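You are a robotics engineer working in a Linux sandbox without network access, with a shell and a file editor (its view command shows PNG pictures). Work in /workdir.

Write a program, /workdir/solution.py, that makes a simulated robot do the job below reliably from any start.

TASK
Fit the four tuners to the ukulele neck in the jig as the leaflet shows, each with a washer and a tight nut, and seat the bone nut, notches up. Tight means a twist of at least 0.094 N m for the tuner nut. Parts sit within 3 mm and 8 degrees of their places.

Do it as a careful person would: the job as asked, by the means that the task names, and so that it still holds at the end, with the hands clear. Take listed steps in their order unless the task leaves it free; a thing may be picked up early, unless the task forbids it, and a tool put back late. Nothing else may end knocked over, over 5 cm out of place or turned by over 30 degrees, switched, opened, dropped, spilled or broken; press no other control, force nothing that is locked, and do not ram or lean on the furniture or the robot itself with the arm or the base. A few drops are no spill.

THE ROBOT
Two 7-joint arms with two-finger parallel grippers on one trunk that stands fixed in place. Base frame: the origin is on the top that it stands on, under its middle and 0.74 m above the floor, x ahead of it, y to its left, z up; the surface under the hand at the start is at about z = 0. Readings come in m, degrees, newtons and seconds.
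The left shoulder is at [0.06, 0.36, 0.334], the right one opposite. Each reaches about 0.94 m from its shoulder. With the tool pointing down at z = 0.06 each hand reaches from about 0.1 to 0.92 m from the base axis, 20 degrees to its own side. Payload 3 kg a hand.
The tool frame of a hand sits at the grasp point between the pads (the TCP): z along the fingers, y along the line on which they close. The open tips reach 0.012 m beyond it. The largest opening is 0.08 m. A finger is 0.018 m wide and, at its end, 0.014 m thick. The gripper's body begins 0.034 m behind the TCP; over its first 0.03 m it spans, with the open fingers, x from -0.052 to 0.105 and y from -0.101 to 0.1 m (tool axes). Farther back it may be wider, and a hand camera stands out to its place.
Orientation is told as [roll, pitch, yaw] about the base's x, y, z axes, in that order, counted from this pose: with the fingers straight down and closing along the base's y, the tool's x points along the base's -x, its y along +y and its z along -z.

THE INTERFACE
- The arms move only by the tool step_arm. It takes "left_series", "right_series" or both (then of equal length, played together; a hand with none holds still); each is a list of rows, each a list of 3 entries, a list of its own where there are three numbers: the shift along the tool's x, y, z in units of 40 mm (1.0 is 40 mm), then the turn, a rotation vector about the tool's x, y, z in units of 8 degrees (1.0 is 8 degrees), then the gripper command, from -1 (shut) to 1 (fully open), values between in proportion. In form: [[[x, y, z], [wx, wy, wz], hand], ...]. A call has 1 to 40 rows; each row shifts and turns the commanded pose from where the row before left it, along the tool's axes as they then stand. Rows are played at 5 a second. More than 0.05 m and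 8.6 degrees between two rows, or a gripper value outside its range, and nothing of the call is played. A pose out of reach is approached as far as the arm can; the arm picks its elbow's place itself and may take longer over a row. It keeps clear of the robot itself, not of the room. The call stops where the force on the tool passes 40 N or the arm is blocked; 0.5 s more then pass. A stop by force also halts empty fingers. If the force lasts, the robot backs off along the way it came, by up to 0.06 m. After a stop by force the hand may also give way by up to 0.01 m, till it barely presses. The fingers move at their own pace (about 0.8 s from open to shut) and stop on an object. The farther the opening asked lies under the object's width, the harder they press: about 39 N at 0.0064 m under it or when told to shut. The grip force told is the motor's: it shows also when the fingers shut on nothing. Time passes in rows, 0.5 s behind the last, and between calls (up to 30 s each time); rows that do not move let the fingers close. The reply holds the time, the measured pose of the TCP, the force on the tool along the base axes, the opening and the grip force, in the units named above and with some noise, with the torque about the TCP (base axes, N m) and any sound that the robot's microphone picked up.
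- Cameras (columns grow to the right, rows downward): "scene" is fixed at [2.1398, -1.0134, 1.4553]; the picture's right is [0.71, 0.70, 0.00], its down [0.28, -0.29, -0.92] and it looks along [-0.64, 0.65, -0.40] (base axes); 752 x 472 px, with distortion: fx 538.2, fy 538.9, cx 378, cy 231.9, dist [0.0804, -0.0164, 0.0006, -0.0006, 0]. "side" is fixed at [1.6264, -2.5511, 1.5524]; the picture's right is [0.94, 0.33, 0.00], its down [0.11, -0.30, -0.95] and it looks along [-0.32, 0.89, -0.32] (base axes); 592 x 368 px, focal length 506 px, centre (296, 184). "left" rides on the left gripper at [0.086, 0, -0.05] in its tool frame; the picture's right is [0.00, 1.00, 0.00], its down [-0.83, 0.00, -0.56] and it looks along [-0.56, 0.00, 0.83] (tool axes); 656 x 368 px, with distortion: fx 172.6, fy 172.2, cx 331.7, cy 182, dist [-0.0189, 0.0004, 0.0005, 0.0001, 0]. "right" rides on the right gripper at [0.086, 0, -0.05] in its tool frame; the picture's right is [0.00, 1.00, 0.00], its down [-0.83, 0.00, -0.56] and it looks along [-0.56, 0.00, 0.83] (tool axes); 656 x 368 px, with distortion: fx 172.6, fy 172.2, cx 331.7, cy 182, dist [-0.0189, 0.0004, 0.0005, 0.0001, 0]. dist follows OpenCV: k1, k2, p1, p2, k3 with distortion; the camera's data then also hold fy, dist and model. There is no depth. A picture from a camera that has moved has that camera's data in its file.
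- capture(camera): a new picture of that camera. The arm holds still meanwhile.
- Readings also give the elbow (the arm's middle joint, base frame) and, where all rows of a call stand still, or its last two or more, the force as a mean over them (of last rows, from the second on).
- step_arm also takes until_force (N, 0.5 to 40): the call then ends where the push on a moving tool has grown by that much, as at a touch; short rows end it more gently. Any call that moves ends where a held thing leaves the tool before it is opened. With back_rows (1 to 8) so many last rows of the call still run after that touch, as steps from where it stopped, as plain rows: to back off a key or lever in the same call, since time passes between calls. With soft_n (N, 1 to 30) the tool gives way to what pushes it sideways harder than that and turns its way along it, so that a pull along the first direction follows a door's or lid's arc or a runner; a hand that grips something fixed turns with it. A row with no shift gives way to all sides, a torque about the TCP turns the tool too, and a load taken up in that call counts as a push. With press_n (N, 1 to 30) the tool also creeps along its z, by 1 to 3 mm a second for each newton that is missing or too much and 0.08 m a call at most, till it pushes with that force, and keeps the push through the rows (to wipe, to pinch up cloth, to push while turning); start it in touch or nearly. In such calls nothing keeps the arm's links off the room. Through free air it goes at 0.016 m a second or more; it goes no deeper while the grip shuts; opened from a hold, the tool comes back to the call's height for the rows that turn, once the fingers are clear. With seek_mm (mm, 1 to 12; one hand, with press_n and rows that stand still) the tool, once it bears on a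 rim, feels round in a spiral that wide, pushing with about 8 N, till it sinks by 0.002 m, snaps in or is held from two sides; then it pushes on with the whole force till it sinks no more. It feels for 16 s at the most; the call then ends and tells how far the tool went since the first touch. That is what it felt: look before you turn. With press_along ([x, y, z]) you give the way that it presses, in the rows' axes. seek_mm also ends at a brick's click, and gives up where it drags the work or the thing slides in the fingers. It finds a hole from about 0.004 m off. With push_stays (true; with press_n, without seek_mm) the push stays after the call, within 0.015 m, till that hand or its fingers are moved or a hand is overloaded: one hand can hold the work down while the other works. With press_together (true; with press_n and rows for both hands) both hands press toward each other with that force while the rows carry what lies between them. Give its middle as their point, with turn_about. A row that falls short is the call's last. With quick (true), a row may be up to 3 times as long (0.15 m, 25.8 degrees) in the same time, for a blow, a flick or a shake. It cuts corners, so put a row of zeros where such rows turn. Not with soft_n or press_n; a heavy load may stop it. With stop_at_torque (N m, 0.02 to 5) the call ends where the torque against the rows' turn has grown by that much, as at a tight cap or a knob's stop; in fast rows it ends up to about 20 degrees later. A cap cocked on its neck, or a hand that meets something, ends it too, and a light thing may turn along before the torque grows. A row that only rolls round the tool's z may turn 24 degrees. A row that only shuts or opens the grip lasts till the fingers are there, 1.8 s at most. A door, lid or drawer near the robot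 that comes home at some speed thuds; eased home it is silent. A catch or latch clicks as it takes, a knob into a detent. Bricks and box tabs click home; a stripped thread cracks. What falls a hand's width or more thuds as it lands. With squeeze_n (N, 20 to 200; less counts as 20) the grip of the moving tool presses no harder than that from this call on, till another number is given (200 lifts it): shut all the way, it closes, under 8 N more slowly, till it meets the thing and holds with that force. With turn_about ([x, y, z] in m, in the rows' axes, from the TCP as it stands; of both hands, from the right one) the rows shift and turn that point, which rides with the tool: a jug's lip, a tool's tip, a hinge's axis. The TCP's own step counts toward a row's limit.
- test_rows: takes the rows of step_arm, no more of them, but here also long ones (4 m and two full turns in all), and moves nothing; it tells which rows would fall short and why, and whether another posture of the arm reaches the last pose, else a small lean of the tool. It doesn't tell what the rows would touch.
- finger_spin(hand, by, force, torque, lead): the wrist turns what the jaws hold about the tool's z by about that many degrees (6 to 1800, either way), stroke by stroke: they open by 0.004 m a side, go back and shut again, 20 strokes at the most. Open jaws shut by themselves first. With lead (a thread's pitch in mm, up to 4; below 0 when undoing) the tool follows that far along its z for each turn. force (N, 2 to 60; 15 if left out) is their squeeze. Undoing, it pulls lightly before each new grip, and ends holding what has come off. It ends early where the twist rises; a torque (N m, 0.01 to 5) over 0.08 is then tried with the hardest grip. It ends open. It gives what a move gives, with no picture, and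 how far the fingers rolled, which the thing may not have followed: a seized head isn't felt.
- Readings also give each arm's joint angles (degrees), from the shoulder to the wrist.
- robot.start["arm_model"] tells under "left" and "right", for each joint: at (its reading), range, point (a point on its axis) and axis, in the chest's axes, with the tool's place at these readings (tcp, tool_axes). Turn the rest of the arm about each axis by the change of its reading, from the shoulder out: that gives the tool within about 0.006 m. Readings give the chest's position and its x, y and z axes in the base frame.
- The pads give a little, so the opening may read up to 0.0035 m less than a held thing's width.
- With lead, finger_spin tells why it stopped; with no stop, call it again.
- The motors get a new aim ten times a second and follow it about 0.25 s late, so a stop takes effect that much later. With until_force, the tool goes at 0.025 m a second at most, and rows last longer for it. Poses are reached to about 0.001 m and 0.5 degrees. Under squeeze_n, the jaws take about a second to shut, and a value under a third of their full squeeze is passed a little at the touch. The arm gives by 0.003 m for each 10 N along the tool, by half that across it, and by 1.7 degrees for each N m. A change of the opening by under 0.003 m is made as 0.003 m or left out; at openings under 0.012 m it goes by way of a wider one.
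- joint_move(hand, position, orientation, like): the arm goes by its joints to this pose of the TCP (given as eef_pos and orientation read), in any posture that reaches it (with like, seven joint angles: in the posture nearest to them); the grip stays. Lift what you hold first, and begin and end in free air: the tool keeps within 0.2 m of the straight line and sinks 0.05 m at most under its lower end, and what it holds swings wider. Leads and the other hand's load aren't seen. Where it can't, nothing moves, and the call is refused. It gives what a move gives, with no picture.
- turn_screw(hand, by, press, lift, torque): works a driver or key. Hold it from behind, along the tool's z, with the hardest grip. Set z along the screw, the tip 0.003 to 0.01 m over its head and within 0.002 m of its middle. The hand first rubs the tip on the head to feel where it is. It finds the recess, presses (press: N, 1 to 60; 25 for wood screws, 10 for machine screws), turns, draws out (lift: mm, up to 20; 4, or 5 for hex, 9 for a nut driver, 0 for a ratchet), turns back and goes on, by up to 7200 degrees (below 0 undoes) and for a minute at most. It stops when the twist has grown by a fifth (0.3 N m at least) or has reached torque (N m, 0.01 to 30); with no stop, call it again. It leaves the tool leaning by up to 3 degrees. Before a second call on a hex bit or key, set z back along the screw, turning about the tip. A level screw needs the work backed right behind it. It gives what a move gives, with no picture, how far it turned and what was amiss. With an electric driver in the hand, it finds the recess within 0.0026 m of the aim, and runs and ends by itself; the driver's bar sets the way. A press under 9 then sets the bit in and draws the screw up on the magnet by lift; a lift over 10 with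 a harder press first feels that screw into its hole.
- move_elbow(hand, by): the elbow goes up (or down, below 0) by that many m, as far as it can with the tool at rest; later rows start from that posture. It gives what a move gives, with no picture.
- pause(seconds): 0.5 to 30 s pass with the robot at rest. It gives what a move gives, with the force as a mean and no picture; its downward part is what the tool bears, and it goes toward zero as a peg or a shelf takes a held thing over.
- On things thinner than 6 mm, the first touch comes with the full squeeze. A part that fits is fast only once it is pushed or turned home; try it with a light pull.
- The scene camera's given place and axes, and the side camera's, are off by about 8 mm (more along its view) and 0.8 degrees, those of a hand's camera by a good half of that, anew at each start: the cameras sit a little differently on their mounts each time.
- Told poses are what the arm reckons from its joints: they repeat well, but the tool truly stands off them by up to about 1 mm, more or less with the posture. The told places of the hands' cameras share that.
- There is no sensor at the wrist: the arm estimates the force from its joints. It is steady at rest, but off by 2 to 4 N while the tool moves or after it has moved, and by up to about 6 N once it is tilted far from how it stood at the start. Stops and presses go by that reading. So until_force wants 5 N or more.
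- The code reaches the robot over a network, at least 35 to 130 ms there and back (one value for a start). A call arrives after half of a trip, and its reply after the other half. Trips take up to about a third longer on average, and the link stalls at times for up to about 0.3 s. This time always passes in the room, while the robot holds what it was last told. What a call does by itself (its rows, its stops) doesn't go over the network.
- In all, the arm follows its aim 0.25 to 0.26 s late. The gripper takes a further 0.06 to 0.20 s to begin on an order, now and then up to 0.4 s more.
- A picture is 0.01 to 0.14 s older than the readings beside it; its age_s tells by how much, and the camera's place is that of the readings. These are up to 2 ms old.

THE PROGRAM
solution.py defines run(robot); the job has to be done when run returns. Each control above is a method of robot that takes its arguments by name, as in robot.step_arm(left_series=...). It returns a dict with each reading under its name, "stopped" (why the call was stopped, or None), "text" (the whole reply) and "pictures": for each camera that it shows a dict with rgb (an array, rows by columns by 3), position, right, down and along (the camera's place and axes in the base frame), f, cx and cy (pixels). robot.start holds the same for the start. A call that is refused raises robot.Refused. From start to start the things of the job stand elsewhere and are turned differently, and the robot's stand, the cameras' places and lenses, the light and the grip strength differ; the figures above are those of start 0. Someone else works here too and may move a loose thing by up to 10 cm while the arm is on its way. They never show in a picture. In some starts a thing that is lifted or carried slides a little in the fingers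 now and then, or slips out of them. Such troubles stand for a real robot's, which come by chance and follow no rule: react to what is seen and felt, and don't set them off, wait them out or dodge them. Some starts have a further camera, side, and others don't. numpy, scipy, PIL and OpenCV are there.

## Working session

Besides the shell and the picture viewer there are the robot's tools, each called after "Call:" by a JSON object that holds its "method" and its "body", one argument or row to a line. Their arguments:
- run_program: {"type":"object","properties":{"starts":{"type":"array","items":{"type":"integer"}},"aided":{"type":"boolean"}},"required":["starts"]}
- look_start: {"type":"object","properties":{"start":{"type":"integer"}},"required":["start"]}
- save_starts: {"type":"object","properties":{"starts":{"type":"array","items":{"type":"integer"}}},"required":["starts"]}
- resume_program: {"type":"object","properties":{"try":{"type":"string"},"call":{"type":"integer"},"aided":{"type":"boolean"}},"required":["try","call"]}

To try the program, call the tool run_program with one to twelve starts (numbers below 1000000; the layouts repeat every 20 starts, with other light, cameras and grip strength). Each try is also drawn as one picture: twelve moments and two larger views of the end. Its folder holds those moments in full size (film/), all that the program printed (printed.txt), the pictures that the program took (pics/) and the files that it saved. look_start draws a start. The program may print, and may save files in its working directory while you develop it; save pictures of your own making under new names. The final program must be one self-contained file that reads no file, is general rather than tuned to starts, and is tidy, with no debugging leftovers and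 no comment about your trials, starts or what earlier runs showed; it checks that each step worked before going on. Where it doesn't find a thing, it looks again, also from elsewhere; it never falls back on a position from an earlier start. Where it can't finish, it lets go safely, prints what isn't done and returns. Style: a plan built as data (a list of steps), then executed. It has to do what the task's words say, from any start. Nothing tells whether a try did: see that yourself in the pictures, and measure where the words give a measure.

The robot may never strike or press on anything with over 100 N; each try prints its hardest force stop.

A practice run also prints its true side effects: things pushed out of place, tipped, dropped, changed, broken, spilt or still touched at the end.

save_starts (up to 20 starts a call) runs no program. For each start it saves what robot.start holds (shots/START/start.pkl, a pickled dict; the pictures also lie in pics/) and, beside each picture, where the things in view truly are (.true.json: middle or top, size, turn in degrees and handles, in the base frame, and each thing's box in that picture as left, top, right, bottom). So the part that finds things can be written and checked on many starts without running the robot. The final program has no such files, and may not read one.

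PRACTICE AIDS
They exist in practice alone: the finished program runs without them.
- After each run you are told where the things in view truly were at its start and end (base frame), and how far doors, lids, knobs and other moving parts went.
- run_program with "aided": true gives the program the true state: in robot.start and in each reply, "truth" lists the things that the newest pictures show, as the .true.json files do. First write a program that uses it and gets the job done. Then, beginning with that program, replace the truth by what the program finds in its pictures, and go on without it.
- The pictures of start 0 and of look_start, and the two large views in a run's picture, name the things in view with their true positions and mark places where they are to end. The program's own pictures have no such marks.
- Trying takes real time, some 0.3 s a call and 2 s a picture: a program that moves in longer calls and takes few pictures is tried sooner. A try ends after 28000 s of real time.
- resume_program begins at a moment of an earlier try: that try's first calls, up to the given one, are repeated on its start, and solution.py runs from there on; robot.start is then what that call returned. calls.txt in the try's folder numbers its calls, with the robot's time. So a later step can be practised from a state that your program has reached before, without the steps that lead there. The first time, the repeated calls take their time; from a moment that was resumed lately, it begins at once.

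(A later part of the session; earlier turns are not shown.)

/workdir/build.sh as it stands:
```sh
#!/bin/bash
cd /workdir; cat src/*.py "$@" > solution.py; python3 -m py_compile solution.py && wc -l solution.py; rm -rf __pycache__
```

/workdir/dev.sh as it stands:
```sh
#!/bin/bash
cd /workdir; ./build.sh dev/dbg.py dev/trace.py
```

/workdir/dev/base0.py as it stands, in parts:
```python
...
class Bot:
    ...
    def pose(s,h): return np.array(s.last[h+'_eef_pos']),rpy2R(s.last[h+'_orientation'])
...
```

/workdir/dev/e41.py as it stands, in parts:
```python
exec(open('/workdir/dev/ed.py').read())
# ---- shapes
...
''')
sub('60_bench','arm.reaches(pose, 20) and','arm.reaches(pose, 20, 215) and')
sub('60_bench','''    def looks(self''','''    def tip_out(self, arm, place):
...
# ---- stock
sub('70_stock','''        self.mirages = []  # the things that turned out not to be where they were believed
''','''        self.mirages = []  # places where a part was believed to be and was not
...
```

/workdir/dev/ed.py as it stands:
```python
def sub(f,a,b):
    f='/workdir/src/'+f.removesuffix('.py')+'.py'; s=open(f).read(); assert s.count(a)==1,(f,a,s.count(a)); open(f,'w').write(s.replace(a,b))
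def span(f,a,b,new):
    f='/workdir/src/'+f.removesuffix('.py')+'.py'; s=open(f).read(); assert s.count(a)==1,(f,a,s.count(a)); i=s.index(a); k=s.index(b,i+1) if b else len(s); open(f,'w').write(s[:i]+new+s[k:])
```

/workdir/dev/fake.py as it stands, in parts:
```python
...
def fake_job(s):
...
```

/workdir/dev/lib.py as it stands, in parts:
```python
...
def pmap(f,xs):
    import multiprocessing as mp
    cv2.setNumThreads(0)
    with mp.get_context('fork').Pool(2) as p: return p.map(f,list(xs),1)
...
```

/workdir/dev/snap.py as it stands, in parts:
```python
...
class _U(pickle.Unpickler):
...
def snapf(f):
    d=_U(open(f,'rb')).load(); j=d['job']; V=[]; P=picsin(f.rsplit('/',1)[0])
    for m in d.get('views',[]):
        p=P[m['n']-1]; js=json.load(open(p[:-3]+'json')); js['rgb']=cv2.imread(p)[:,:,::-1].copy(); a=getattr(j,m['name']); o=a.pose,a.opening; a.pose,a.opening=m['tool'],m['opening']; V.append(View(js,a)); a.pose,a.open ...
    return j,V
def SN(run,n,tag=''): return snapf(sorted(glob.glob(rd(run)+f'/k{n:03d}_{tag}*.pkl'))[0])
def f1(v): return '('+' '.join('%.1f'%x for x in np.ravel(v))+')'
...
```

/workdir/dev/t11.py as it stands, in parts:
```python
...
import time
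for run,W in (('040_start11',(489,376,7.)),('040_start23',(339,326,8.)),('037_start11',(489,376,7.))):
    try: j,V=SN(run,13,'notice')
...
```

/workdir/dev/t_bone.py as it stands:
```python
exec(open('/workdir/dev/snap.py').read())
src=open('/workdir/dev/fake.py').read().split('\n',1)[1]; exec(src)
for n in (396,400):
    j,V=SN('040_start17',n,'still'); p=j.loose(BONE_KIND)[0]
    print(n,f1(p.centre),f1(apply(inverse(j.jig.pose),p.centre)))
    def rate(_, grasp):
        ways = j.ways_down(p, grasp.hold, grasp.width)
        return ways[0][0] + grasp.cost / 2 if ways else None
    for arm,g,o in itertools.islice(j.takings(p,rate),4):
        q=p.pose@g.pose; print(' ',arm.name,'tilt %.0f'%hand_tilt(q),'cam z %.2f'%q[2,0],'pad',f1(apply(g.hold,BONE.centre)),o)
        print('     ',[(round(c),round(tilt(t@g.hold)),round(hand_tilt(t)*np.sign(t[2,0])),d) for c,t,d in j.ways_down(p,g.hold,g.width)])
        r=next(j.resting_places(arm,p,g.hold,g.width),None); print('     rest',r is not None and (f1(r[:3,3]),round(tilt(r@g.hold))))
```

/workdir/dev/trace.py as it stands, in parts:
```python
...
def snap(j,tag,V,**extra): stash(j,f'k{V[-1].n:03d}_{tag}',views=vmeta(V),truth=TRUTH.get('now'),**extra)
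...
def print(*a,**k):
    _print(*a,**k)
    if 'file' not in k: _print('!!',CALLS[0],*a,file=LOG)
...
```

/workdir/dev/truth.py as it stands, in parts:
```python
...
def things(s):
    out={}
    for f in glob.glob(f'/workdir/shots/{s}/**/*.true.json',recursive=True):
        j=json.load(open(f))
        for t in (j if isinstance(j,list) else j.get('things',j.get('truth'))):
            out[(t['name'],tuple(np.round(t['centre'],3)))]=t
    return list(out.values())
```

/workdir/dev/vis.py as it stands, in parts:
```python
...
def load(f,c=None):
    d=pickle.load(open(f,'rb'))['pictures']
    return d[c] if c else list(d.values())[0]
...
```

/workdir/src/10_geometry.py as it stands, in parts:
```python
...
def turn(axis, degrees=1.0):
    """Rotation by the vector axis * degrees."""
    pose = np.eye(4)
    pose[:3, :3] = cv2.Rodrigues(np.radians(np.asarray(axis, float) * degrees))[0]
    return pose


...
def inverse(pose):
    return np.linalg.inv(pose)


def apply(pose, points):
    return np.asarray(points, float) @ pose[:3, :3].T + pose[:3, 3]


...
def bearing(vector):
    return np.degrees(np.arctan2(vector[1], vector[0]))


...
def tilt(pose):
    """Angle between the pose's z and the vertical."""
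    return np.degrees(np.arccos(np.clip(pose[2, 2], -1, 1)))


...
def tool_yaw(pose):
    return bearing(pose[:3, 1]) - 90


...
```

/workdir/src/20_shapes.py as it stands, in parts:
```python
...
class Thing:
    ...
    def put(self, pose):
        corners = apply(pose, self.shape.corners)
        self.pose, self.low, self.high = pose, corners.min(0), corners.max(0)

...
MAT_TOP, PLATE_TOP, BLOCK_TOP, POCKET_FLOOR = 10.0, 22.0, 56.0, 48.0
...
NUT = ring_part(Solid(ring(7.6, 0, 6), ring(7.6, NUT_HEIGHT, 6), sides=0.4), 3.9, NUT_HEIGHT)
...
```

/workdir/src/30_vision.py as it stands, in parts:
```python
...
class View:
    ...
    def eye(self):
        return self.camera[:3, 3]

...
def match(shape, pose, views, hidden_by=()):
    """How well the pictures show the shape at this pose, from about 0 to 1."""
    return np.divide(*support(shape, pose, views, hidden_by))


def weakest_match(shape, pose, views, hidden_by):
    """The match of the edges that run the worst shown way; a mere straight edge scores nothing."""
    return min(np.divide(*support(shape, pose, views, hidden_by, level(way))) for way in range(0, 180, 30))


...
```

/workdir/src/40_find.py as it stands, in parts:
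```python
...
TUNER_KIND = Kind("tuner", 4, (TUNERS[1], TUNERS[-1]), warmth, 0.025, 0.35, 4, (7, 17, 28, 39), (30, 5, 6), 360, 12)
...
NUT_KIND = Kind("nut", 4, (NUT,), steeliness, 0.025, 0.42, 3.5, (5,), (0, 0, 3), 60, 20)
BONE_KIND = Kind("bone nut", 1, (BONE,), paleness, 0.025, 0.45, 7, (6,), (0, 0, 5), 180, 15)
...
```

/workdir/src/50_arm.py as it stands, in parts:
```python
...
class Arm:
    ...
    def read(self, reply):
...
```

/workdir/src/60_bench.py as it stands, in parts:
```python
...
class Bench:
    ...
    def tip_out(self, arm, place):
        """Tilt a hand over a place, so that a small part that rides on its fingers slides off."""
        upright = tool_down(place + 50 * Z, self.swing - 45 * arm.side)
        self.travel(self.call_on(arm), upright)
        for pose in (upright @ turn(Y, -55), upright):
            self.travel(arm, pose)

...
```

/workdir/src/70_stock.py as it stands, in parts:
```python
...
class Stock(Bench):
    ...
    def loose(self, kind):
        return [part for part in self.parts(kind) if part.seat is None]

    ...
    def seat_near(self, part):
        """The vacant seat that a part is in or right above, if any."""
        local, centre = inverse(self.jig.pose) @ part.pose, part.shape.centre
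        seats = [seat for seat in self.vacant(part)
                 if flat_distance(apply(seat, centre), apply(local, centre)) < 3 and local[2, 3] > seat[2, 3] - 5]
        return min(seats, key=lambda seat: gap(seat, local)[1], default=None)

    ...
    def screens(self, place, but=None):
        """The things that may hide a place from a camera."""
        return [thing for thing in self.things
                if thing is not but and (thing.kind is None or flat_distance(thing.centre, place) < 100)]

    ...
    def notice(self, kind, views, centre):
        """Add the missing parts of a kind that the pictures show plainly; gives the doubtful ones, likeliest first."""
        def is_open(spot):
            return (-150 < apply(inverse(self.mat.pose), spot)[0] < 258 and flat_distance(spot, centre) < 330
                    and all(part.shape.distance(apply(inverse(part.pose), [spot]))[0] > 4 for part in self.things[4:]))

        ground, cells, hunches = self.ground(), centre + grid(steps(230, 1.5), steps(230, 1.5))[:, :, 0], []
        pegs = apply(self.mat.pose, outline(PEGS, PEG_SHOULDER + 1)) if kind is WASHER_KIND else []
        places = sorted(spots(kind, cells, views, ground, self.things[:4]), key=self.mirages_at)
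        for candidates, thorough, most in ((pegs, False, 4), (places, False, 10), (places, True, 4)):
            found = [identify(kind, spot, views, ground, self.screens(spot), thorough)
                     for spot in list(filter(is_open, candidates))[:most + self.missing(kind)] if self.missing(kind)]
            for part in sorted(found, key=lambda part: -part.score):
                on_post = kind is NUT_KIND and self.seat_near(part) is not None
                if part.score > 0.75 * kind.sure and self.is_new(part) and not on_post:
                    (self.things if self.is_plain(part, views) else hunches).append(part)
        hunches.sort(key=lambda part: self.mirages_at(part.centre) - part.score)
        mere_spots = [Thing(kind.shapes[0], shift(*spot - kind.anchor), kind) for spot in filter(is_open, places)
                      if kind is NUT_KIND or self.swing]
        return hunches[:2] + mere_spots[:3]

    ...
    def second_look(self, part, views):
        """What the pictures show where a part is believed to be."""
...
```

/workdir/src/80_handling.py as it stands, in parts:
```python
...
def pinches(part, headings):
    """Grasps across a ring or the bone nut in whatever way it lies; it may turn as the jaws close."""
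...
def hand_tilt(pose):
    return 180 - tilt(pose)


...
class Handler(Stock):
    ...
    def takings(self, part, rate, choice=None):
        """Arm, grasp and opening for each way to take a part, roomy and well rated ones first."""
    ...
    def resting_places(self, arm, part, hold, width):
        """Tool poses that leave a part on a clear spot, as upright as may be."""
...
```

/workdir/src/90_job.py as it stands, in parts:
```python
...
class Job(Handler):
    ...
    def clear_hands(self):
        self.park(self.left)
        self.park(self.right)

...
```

```bash
cd /workdir && cat > dev/t_cap.py <<'E'
exec(open('/workdir/dev/snap.py').read())
def one(f):
    d=_U(open(f,'rb')).load(); j=d['job']; p=j.things[int(f.split('look')[-1][:-4])]
    if p.kind not in (TUNER_KIND,BONE_KIND): return None
    j,V=snapf(f); p=j.things[int(f.split('look')[-1][:-4])]
    g=j.second_look(p,V); key={'bone nut':'bone','tuner':'ukulele tuner'}[p.kind.name]
    e=min([np.linalg.norm(np.array(t['centre'])*1000-g.centre) for t in d['truth'] if key in t['name']]+[99])
    h=j.screens(g.centre,p)
    return f,p.kind.name,e,match(g.shape,g.pose,V,h),weakest_match(g.shape,g.pose,V,h),g.score,j.seat_near(g) is not None
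F=sorted(glob.glob('runs/040*/k*_look*.pkl')); 
def pre(f):
    d=_U(open(f,'rb')).load(); return d['job'].things[int(f.split('look')[-1][:-4])].kind in (TUNER_KIND,BONE_KIND)
F=[f for f in F if pre(f)]; print(len(F))
F=[f for i,f in enumerate(F) if int(f.split('look')[-1][:-4])<10 or i%2==0]; print(len(F))
R=[r for r in pmap(one,F) if r]; pickle.dump(R,open('data/cap.pkl','wb'))
for k in ('tuner','bone nut'):
 for s in (False,True):
  T=[r for r in R if r[1]==k and r[2]<4 and r[6]==s]; Fa=[r for r in R if r[1]==k and r[2]>8 and r[6]==s]
  print(k,'seat',s,len(T),len(Fa)); print('  true ',' '.join('%.2f/%.2f'%(r[4],r[3]) for r in sorted(T,key=lambda r:r[4])[:12])); print('  false',' '.join('%.2f/%.2f/%.2f'%(r[4],r[3],r[5]) for r in sorted(Fa,key=lambda r:-r[5])[:12]))
E
time OMP_NUM_THREADS=1 timeout 570 python3 dev/t_cap.py
```

```text
205
114
tuner seat False 31 0
  true  0.32/0.45 0.32/0.38 0.35/0.49 0.38/0.52 0.39/0.49 0.40/0.48 0.40/0.55 0.40/0.51 0.40/0.46 0.40/0.50 0.42/0.50 0.43/0.52
  false 
tuner seat True 33 0
  true  0.37/0.50 0.38/0.46 0.38/0.52 0.41/0.52 0.43/0.48 0.43/0.54 0.43/0.51 0.44/0.55 0.44/0.55 0.44/0.54 0.45/0.54 0.45/0.54
  false 
bone nut seat False 29 15
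  true  0.11/0.61 0.16/0.63 0.22/0.67 0.26/0.63 0.29/0.68 0.30/0.69 0.30/0.61 0.31/0.66 0.32/0.58 0.32/0.72 0.33/0.62 0.34/0.66
  false 0.06/0.57/0.46 -0.08/0.44/0.32 -0.02/0.31/0.31 -0.05/0.27/0.31 -0.06/0.30/0.30 -0.12/0.33/0.28 -0.12/0.49/0.28 -0.13/0.47/0.27 -0.03/0.64/0.26 -0.10/0.56/0.25 -0.18/0.45/0.22 -0.24/0.46/0.16
bone nut seat True 6 0
  true  0.33/0.66 0.38/0.68 0.42/0.70 0.44/0.74 0.47/0.73 0.56/0.74
  false 
real	1m0.251s
user	1m57.364s
sys	0m0.919s
```

```bash
cd /workdir && cat > dev/e42.py <<'E'
exec(open('/workdir/dev/ed.py').read())
sub('70_stock',"if kind is NUT_KIND or self.swing]","if kind in (NUT_KIND, BONE_KIND) or self.swing]")
E
python3 dev/e42.py && ./build.sh && time OMP_NUM_THREADS=1 timeout 570 python3 dev/plan_test.py 'range(20)' | sort -n
```

```text
2112 solution.py
0: T-- Tr5-- Tr10-- T-- K Wl15--- Wl20--- W--- W--- N[l0 t0>0]--- N^-- N--- N--- B--- 8
1: T-- Tr10-- T-- Tr1-- Kl10 Wl15--- W--- Wl10--- W^-- N--- N--- N--- N--- B--- 3
2: Tr13-- Tr10-- T-- T[r50 t89>5]-- Kl1 Wl15--- W--- Wl5^-- W--- N--- Nl3--- N--- N[l10 t0>0]^-- B--- 9
3: T-- Tr10-- T-- T-- Kl1 Wl15--- W--- W--- W--- N--- N--- N--- B[l0 t0>0]--- 4
4: Tr20-- T-- T-- Tr7-- K Wl15--- W--- Wl0/w5--- W--- N--- N--- Nl0/w9--- N[l20 t0>0]--- Bl28--- 10
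5: Tr18-- Tr4--(f1) T-- T-- Kl6 Wl15--- W--- W--- W--- N--- N--- N--- Nl0/w5^-- B--- 4
6: T-- T-- T-- T-- K Wl15--- W^-- Wl15--- Wl5^-- N--- N--- N--- N--- B--- 3
7: T-- Tr2-- Tr6-- T-- Kl6 Wl15--- W--- Wl5--- W--- N--- N--- N[l20 t0>0]--- N--- B--- 9
8: T[r31/w5 t90>90][r40 t90>15]-- T-- T-- T-- Kl1 Wl15--- W--- W--- W--- N--- N--- N--- N--- Bl17--- 6
9: T-- T[r20 t90>15]-- T-- T-- K Wl15--- W^-- W--- W--- N[l0 t0>0]--- N--- N--- N--- B--- 8
10: Tr23-- T-- T-- T-- Kl1 Wl15--- W--- Wr5^-- Wl5^-- N--- N--- N[l10 t0>0]--- B--- 10
11: T-- T-- Tr10-- T-- Kl1 Wl15--- W^-- W--- Wl5^-- N[l0 t0>0]--- N--- N--- B--- 7
12: T-- Tr14-- Tr13-- T-- Kl5 Wl15--- W^-- Wl15--- Wl5^-- N[l0 t0>0]--- Nl0/w5--- N--- N--- B[l30 t0>0]--- 9
13: T-- T-- Tr6-- T-- Kl1 Wl15--- W--- W--- W--- N[l10/w9 t0>0]--- N--- N--- N[l0 t0>0]--- Bl38/w5--- 14
14: T[r44/w5 t104>25]-- T-- T-- T-- Kl1 Wl15--- W--- Wl10--- W--- N[l0 t0>0]^-- N--- N--- N[l20 t0>0]--- B--- 13
15: T-- T-- T-- T-- Kl1 Wl20--- W--- Wl20/w9^-- W--- N--- N--- N--- Nl0/w5--- B--- 8
16: T-- T-- T-- T[r20 t90>15]-- K[r5 t5>0] Wl15--- Wl5--- Wl5--- W--- N--- N^-- N--- N[l0 t0>0]--- B[l1 t16>0]--- 9
17: T-- T[r20 t90>15]-- T-- K Wl15--- W--- Wl10--- W^-- N--- N[l0 t0>0]--- N[l0 t0>0]--- N^-- B[l0 t90>35][r15 t35>0]--- 13
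18: T-- T-- T-- Tr10-- K{l0}(12s) Wl15--- W--- W^-- W--- N--- N--- N--- N^-- B--- 15
19: T-- T-- T-- T-- Kl1 Wl15--- W^-- Wl10--- W--- N--- N--- N--- N--- B--- 3
real	1m24.794s
user	2m45.075s
sys	0m0.125s
```

```bash
cd /workdir && cat dev/lib.py | head -30; cat dev/dbg.py; time OMP_NUM_THREADS=1 timeout 280 python3 dev/t_bone.py
```

```text
import glob,json
for f in sorted(glob.glob('/workdir/src/*.py'))+['/workdir/dev/dbg.py']: exec(compile(open(f).read(),f,'exec'))
def pic(f,opening=80,mount=None):
    j=json.load(open(f+'.json')); j['rgb']=cv2.imread(f+'.png')[:,:,::-1].copy(); a=FakeArm(); a.opening=opening
    C=shift(*np.array(j['position'])*1000); C[:3,:3]=Rotation.from_matrix(np.stack([j['right'],j['down'],j['along']],1)).as_matrix()
    M=shift(86,0,-50); M[:3,:3]=Rotation.from_matrix(np.array([[0,1,0],[-.827,0,-.5625],[-.5625,0,.827]]).T).as_matrix()
    a.pose=C@inverse(M); a.mount=M if mount is None else mount; return View(j,a)
def ortho(v,x0,x1,y0,y1,z,k=4,grid=10):
    xs=np.arange(x0,x1,1/k); ys=np.arange(y1,y0,-1/k); P=np.dstack([*np.meshgrid(xs,ys),np.full((len(ys),len(xs)),z)])
    im=v.sample(v.rgb,v.project(P)).copy()
    for x in range(int(np.ceil(x0/grid))*grid,int(x1),grid):
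        for y in range(int(np.ceil(y0/grid))*grid,int(y1),grid): cv2.circle(im,(int((x-x0)*k),int((y1-y)*k)),2 if x%50==0 and y%50==0 else 1,(255,0,255) if x%50==0 and y%50==0 else (255,255,0),-1)
    return im
import time
def D(s,n): return loadk(f'/workdir/data/{s}/{n}.pkl')
def TR(s,name): return [t for t in pickle.load(open(f'/workdir/data/{s}/truth.pkl','rb')) if name in t['name']]
def cen(t): return np.array(t['centre'])*1000
def draw(v,items,k=1):
    im=cv2.resize(v.rgb,None,fx=k,fy=k)
    for n,it in enumerate(items):
        for q in (v.edges(*it)[1]+.5)*k-.5: cv2.circle(im,tuple(np.round(q*16).astype(int)),10,[(255,0,255),(0,255,255),(255,255,0),(0,0,255)][n%4],-1,cv2.LINE_AA,4)
    return im
def pmap(f,xs):
    import multiprocessing as mp
    cv2.setNumThreads(0)
    with mp.get_context('fork').Pool(2) as p: return p.map(f,list(xs),1)
def BIG(s):
    b=pickle.load(open('/workdir/data/big.pkl','rb'))[s]
    return b,[Thing(JIG,b['jig']),Thing(NECK,b['neck']),Thing(LEAFLET,b['leaflet']),Thing(MAT,b['mat'])]

# ---- development only
import pickle, time as _time
np.set_printoptions(precision=2, suppress=True, linewidth=160)
def desc(T): return f"{T[:3,3].round(2)} yaw {bearing(T[:3,0]):.1f} tilt {tilt(T):.1f}"
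def keep(name, views, **extra):
    pickle.dump(dict(views=[dict(rgb=v.rgb,tool=v.tool,focal=v.focal,middle=v.middle,lens=v.lens,opening=2*abs(v.fingers.solids[0].corners[0,1]),mount=v.arm.mount,name=v.arm.name) for v in views],**extra),open(name+'.pkl','wb'))
def crop(v, items, centre, w=48, k=4, h=None):
    h=h or w; u0,v0=np.round(v.project(np.array(centre,float))).astype(int); u0=int(np.clip(u0,0,655)); v0=int(np.clip(v0,0,367))
    im=cv2.copyMakeBorder(v.rgb,400,400,400,400,0)[v0+400-h:v0+400+h,u0+400-w:u0+400+w]
    im=cv2.resize(im,None,fx=k,fy=k,interpolation=cv2.INTER_CUBIC)
    for n,it in enumerate(items):
        for q in (v.edges(*it)[1]-[u0-w,v0-h]+.5)*k-.5:
            cv2.circle(im,tuple(np.round(q*16).astype(int)),14,[(255,0,255),(0,255,255),(255,255,0)][n%3],-1,cv2.LINE_AA,4)
    return im[::-1,::-1]
def tile(ims,n):
    h=max(i.shape[0] for i in ims); w=max(i.shape[1] for i in ims)
    ims=[cv2.copyMakeBorder(np.ascontiguousarray(i),0,h-i.shape[0],0,w-i.shape[1],0) for i in ims]
    ims+= [np.zeros_like(ims[0])]*(-len(ims)%n)
    return np.vstack([np.hstack(ims[i:i+n]) for i in range(0,len(ims),n)])
def save(f,im): cv2.imwrite(f,np.ascontiguousarray(im[:,:,::-1] if im.ndim==3 else im))
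class FakeArm: pass
def loadk(f):
    d=pickle.load(open(f,'rb')); out=[]; arms={}
    for e in d['views']:
        a=arms.setdefault(e['name'],FakeArm()); a.mount=e['mount']; a.name=e['name']
        v=View.__new__(View); v.rgb=e['rgb']; v.arm=a; v.tool=e['tool']; v.focal=e['focal']; v.middle=e['middle']; v.lens=e['lens']; v.fingers=finger_shape(round(e['opening'])); out.append(v)
    d['views']=out; return d
396 (586.3 -43.2 50.5) (162.3 -151.0 50.5)
  right tilt 50 cam z 0.77 pad (-7.5 0.0 10.9) 50
      [(31, 0, -40, 38.0), (38, 5, -35, 38.0), (43, 15, -25, 0.0), (44, 5, -45, 38.0), (50, 20, -20, 0.0), (56, 25, -15, 0.0)]
     rest ('(582.0 -52.7 64.8)', 0)
  right tilt 35 cam z -0.57 pad (7.5 0.0 10.9) 50
      [(46, 10, 45, 0.0), (53, 15, 40, 0.0), (54, 10, 45, 38.0), (55, 5, 50, 38.0), (60, 20, 35, 0.0), (61, 15, 40, 38.0)]
     rest ('(500.5 -359.1 16.6)', 10)
  right tilt 40 cam z 0.64 pad (-7.5 0.0 10.9) 50
      [(44, 5, -45, 38.0), (51, 10, -40, 38.0), (57, 15, -35, 38.0), (63, 25, -25, 0.0), (70, 30, -20, 0.0), (76, 35, -15, 0.0)]
     rest ('(581.9 -52.9 64.6)', 5)
  right tilt 30 cam z -0.50 pad (7.5 0.0 10.9) 50
      [(56, 15, 45, 0.0), (61, 10, 50, 38.0), (63, 20, 40, 0.0), (63, 15, 45, 38.0), (70, 25, 35, 0.0), (70, 20, 40, 38.0)]
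     rest ('(500.5 -359.1 16.6)', 15)
400 (493.7 -349.0 2.5) (71.6 -457.4 2.5)
  right tilt 45 cam z 0.71 pad (-7.5 -0.0 10.9) 50
      [(34, 0, -45, 38.0), (41, 5, -40, 38.0), (48, 10, -35, 38.0), (53, 20, -25, 0.0), (60, 25, -20, 0.0), (66, 30, -15, 0.0)]
     rest ('(581.9 -52.9 64.6)', 0)
  right tilt 40 cam z 0.64 pad (-7.5 -0.0 10.9) 50
      [(44, 5, -45, 38.0), (51, 10, -40, 38.0), (57, 15, -35, 38.0), (63, 25, -25, 0.0), (70, 30, -20, 0.0), (76, 35, -15, 0.0)]
     rest ('(581.9 -52.9 64.6)', 5)
  right tilt 35 cam z 0.57 pad (-7.5 -0.0 10.9) 50
      [(54, 10, -45, 38.0), (61, 15, -40, 38.0), (67, 20, -35, 38.0), (73, 30, -25, 0.0), (80, 35, -20, 0.0), (86, 40, -15, 0.0)]
     rest ('(581.9 -52.9 64.6)', 10)
  right tilt 45 cam z 0.71 pad (-7.5 -0.0 10.9) 45
      [(34, 0, -45, 38.0), (41, 5, -40, 38.0), (48, 10, -35, 38.0), (53, 20, -25, 0.0), (60, 25, -20, 0.0), (66, 30, -15, 0.0)]
     rest ('(581.9 -52.9 64.6)', 0)
real	0m2.174s
user	0m2.136s
sys	0m0.036s
```

```bash
cd /workdir && cat > dev/e42.py <<'E'
exec(open('/workdir/dev/ed.py').read())
sub('60_bench',"upright @ turn(Y, -55)","upright @ turn(Y, 55)")
E
python3 dev/e42.py && cat > dev/t_tip.py <<'E'
exec(open('/workdir/dev/fake.py').read())
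for s in range(0,20,2):
    j=fake_job(s); j.clear_hands(); j.neck.put(j.jig.pose); j.neck.seat=np.eye(4); o=str(s)
    for arm in (j.left,j.right):
        for j.swing in (0,45,-45):
            try: j.tip_out(arm, apply(j.mat.pose, (145, 60 * arm.side, MAT_TOP))); o+=' ok'
            except Trouble as e: o+=' NO'
    print(o)
E
OMP_NUM_THREADS=1 python3 dev/t_tip.py
cat > dev/t23.py <<'E'
exec(open('/workdir/dev/snap.py').read())
src=open('/workdir/dev/fake.py').read().split('\n',1)[1]; exec(src)
for run,n in (('040_start23',148),):
    j,V=SN(run,n,'look'); j.mirages=[]; j.losses=[]; j.fresh_loss=False
    p=[t for t in j.loose(NUT_KIND)][0]
    f=j.second_look(p,V); p.put(f.pose)
    print(f1(p.centre),tilt(p.pose), 'mat',f1(apply(inverse(j.mat.pose),p.centre)),'leaflet',f1(apply(inverse(j.mat.pose),j.leaflet.pose[:3,3])),'axis',f1((inverse(j.mat.pose)@p.pose)[:3,2]*100))
    print(len(list(j.takings(p,lambda *_:0))))
    headings = bearing(j.mat.pose[:3, 0]) + np.arange(0, 360, 10); t0=time.time()
    for arm,g,o in itertools.islice(j.takings(p, lambda _, grasp: grasp.cost, pinches(p, headings)),6):
        q=p.pose@g.pose; r=next(j.resting_places(arm,p,g.hold,g.width),None); print(arm.name,'tilt %.0f yaw %.0f w%.1f o%.1f'%(hand_tilt(q),tool_yaw(q),g.width,o),f1(apply(g.hold,NUT.centre)),r is not None and round(tilt(r@g.hold)),round(time.time()-t0))
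E
OMP_NUM_THREADS=1 python3 dev/t23.py
```

```text
0 ok ok ok ok ok ok
2 ok ok ok ok ok ok
4 ok ok ok ok ok ok
6 ok ok ok ok ok ok
8 ok ok ok ok ok ok
10 ok ok ok ok ok ok
12 ok ok ok ok ok ok
14 ok ok ok ok ok ok
16 ok ok ok ok ok ok
18 ok ok ok ok ok ok
(340.5 326.4 7.1) 55.79736388873965 mat (-85.9 365.8 7.1) leaflet (-212.6 -9.1 0.0) axis (21.7 79.8 56.2)
0
left tilt 0 yaw -60 w14.5 o28.5 (-3.0 -0.0 6.0) 41 0
left tilt 0 yaw -60 w14.5 o28.5 (-3.0 -0.0 9.0) 39 0
left tilt 0 yaw -60 w14.5 o28.5 (-3.0 -0.0 11.5) 37 0
left tilt 0 yaw -70 w15.5 o29.5 (-3.0 -0.0 6.0) 32 1
left tilt 0 yaw -70 w15.5 o29.5 (-3.0 -0.0 9.0) 32 1
left tilt 0 yaw -70 w15.5 o29.5 (-3.0 -0.0 11.5) 30 1
```

```bash
cd /workdir && cp -r src backup/src_041 && ./dev.sh && python3 -c "import ast;ast.parse(open('solution.py').read())"
```

```text
2279 solution.py
```

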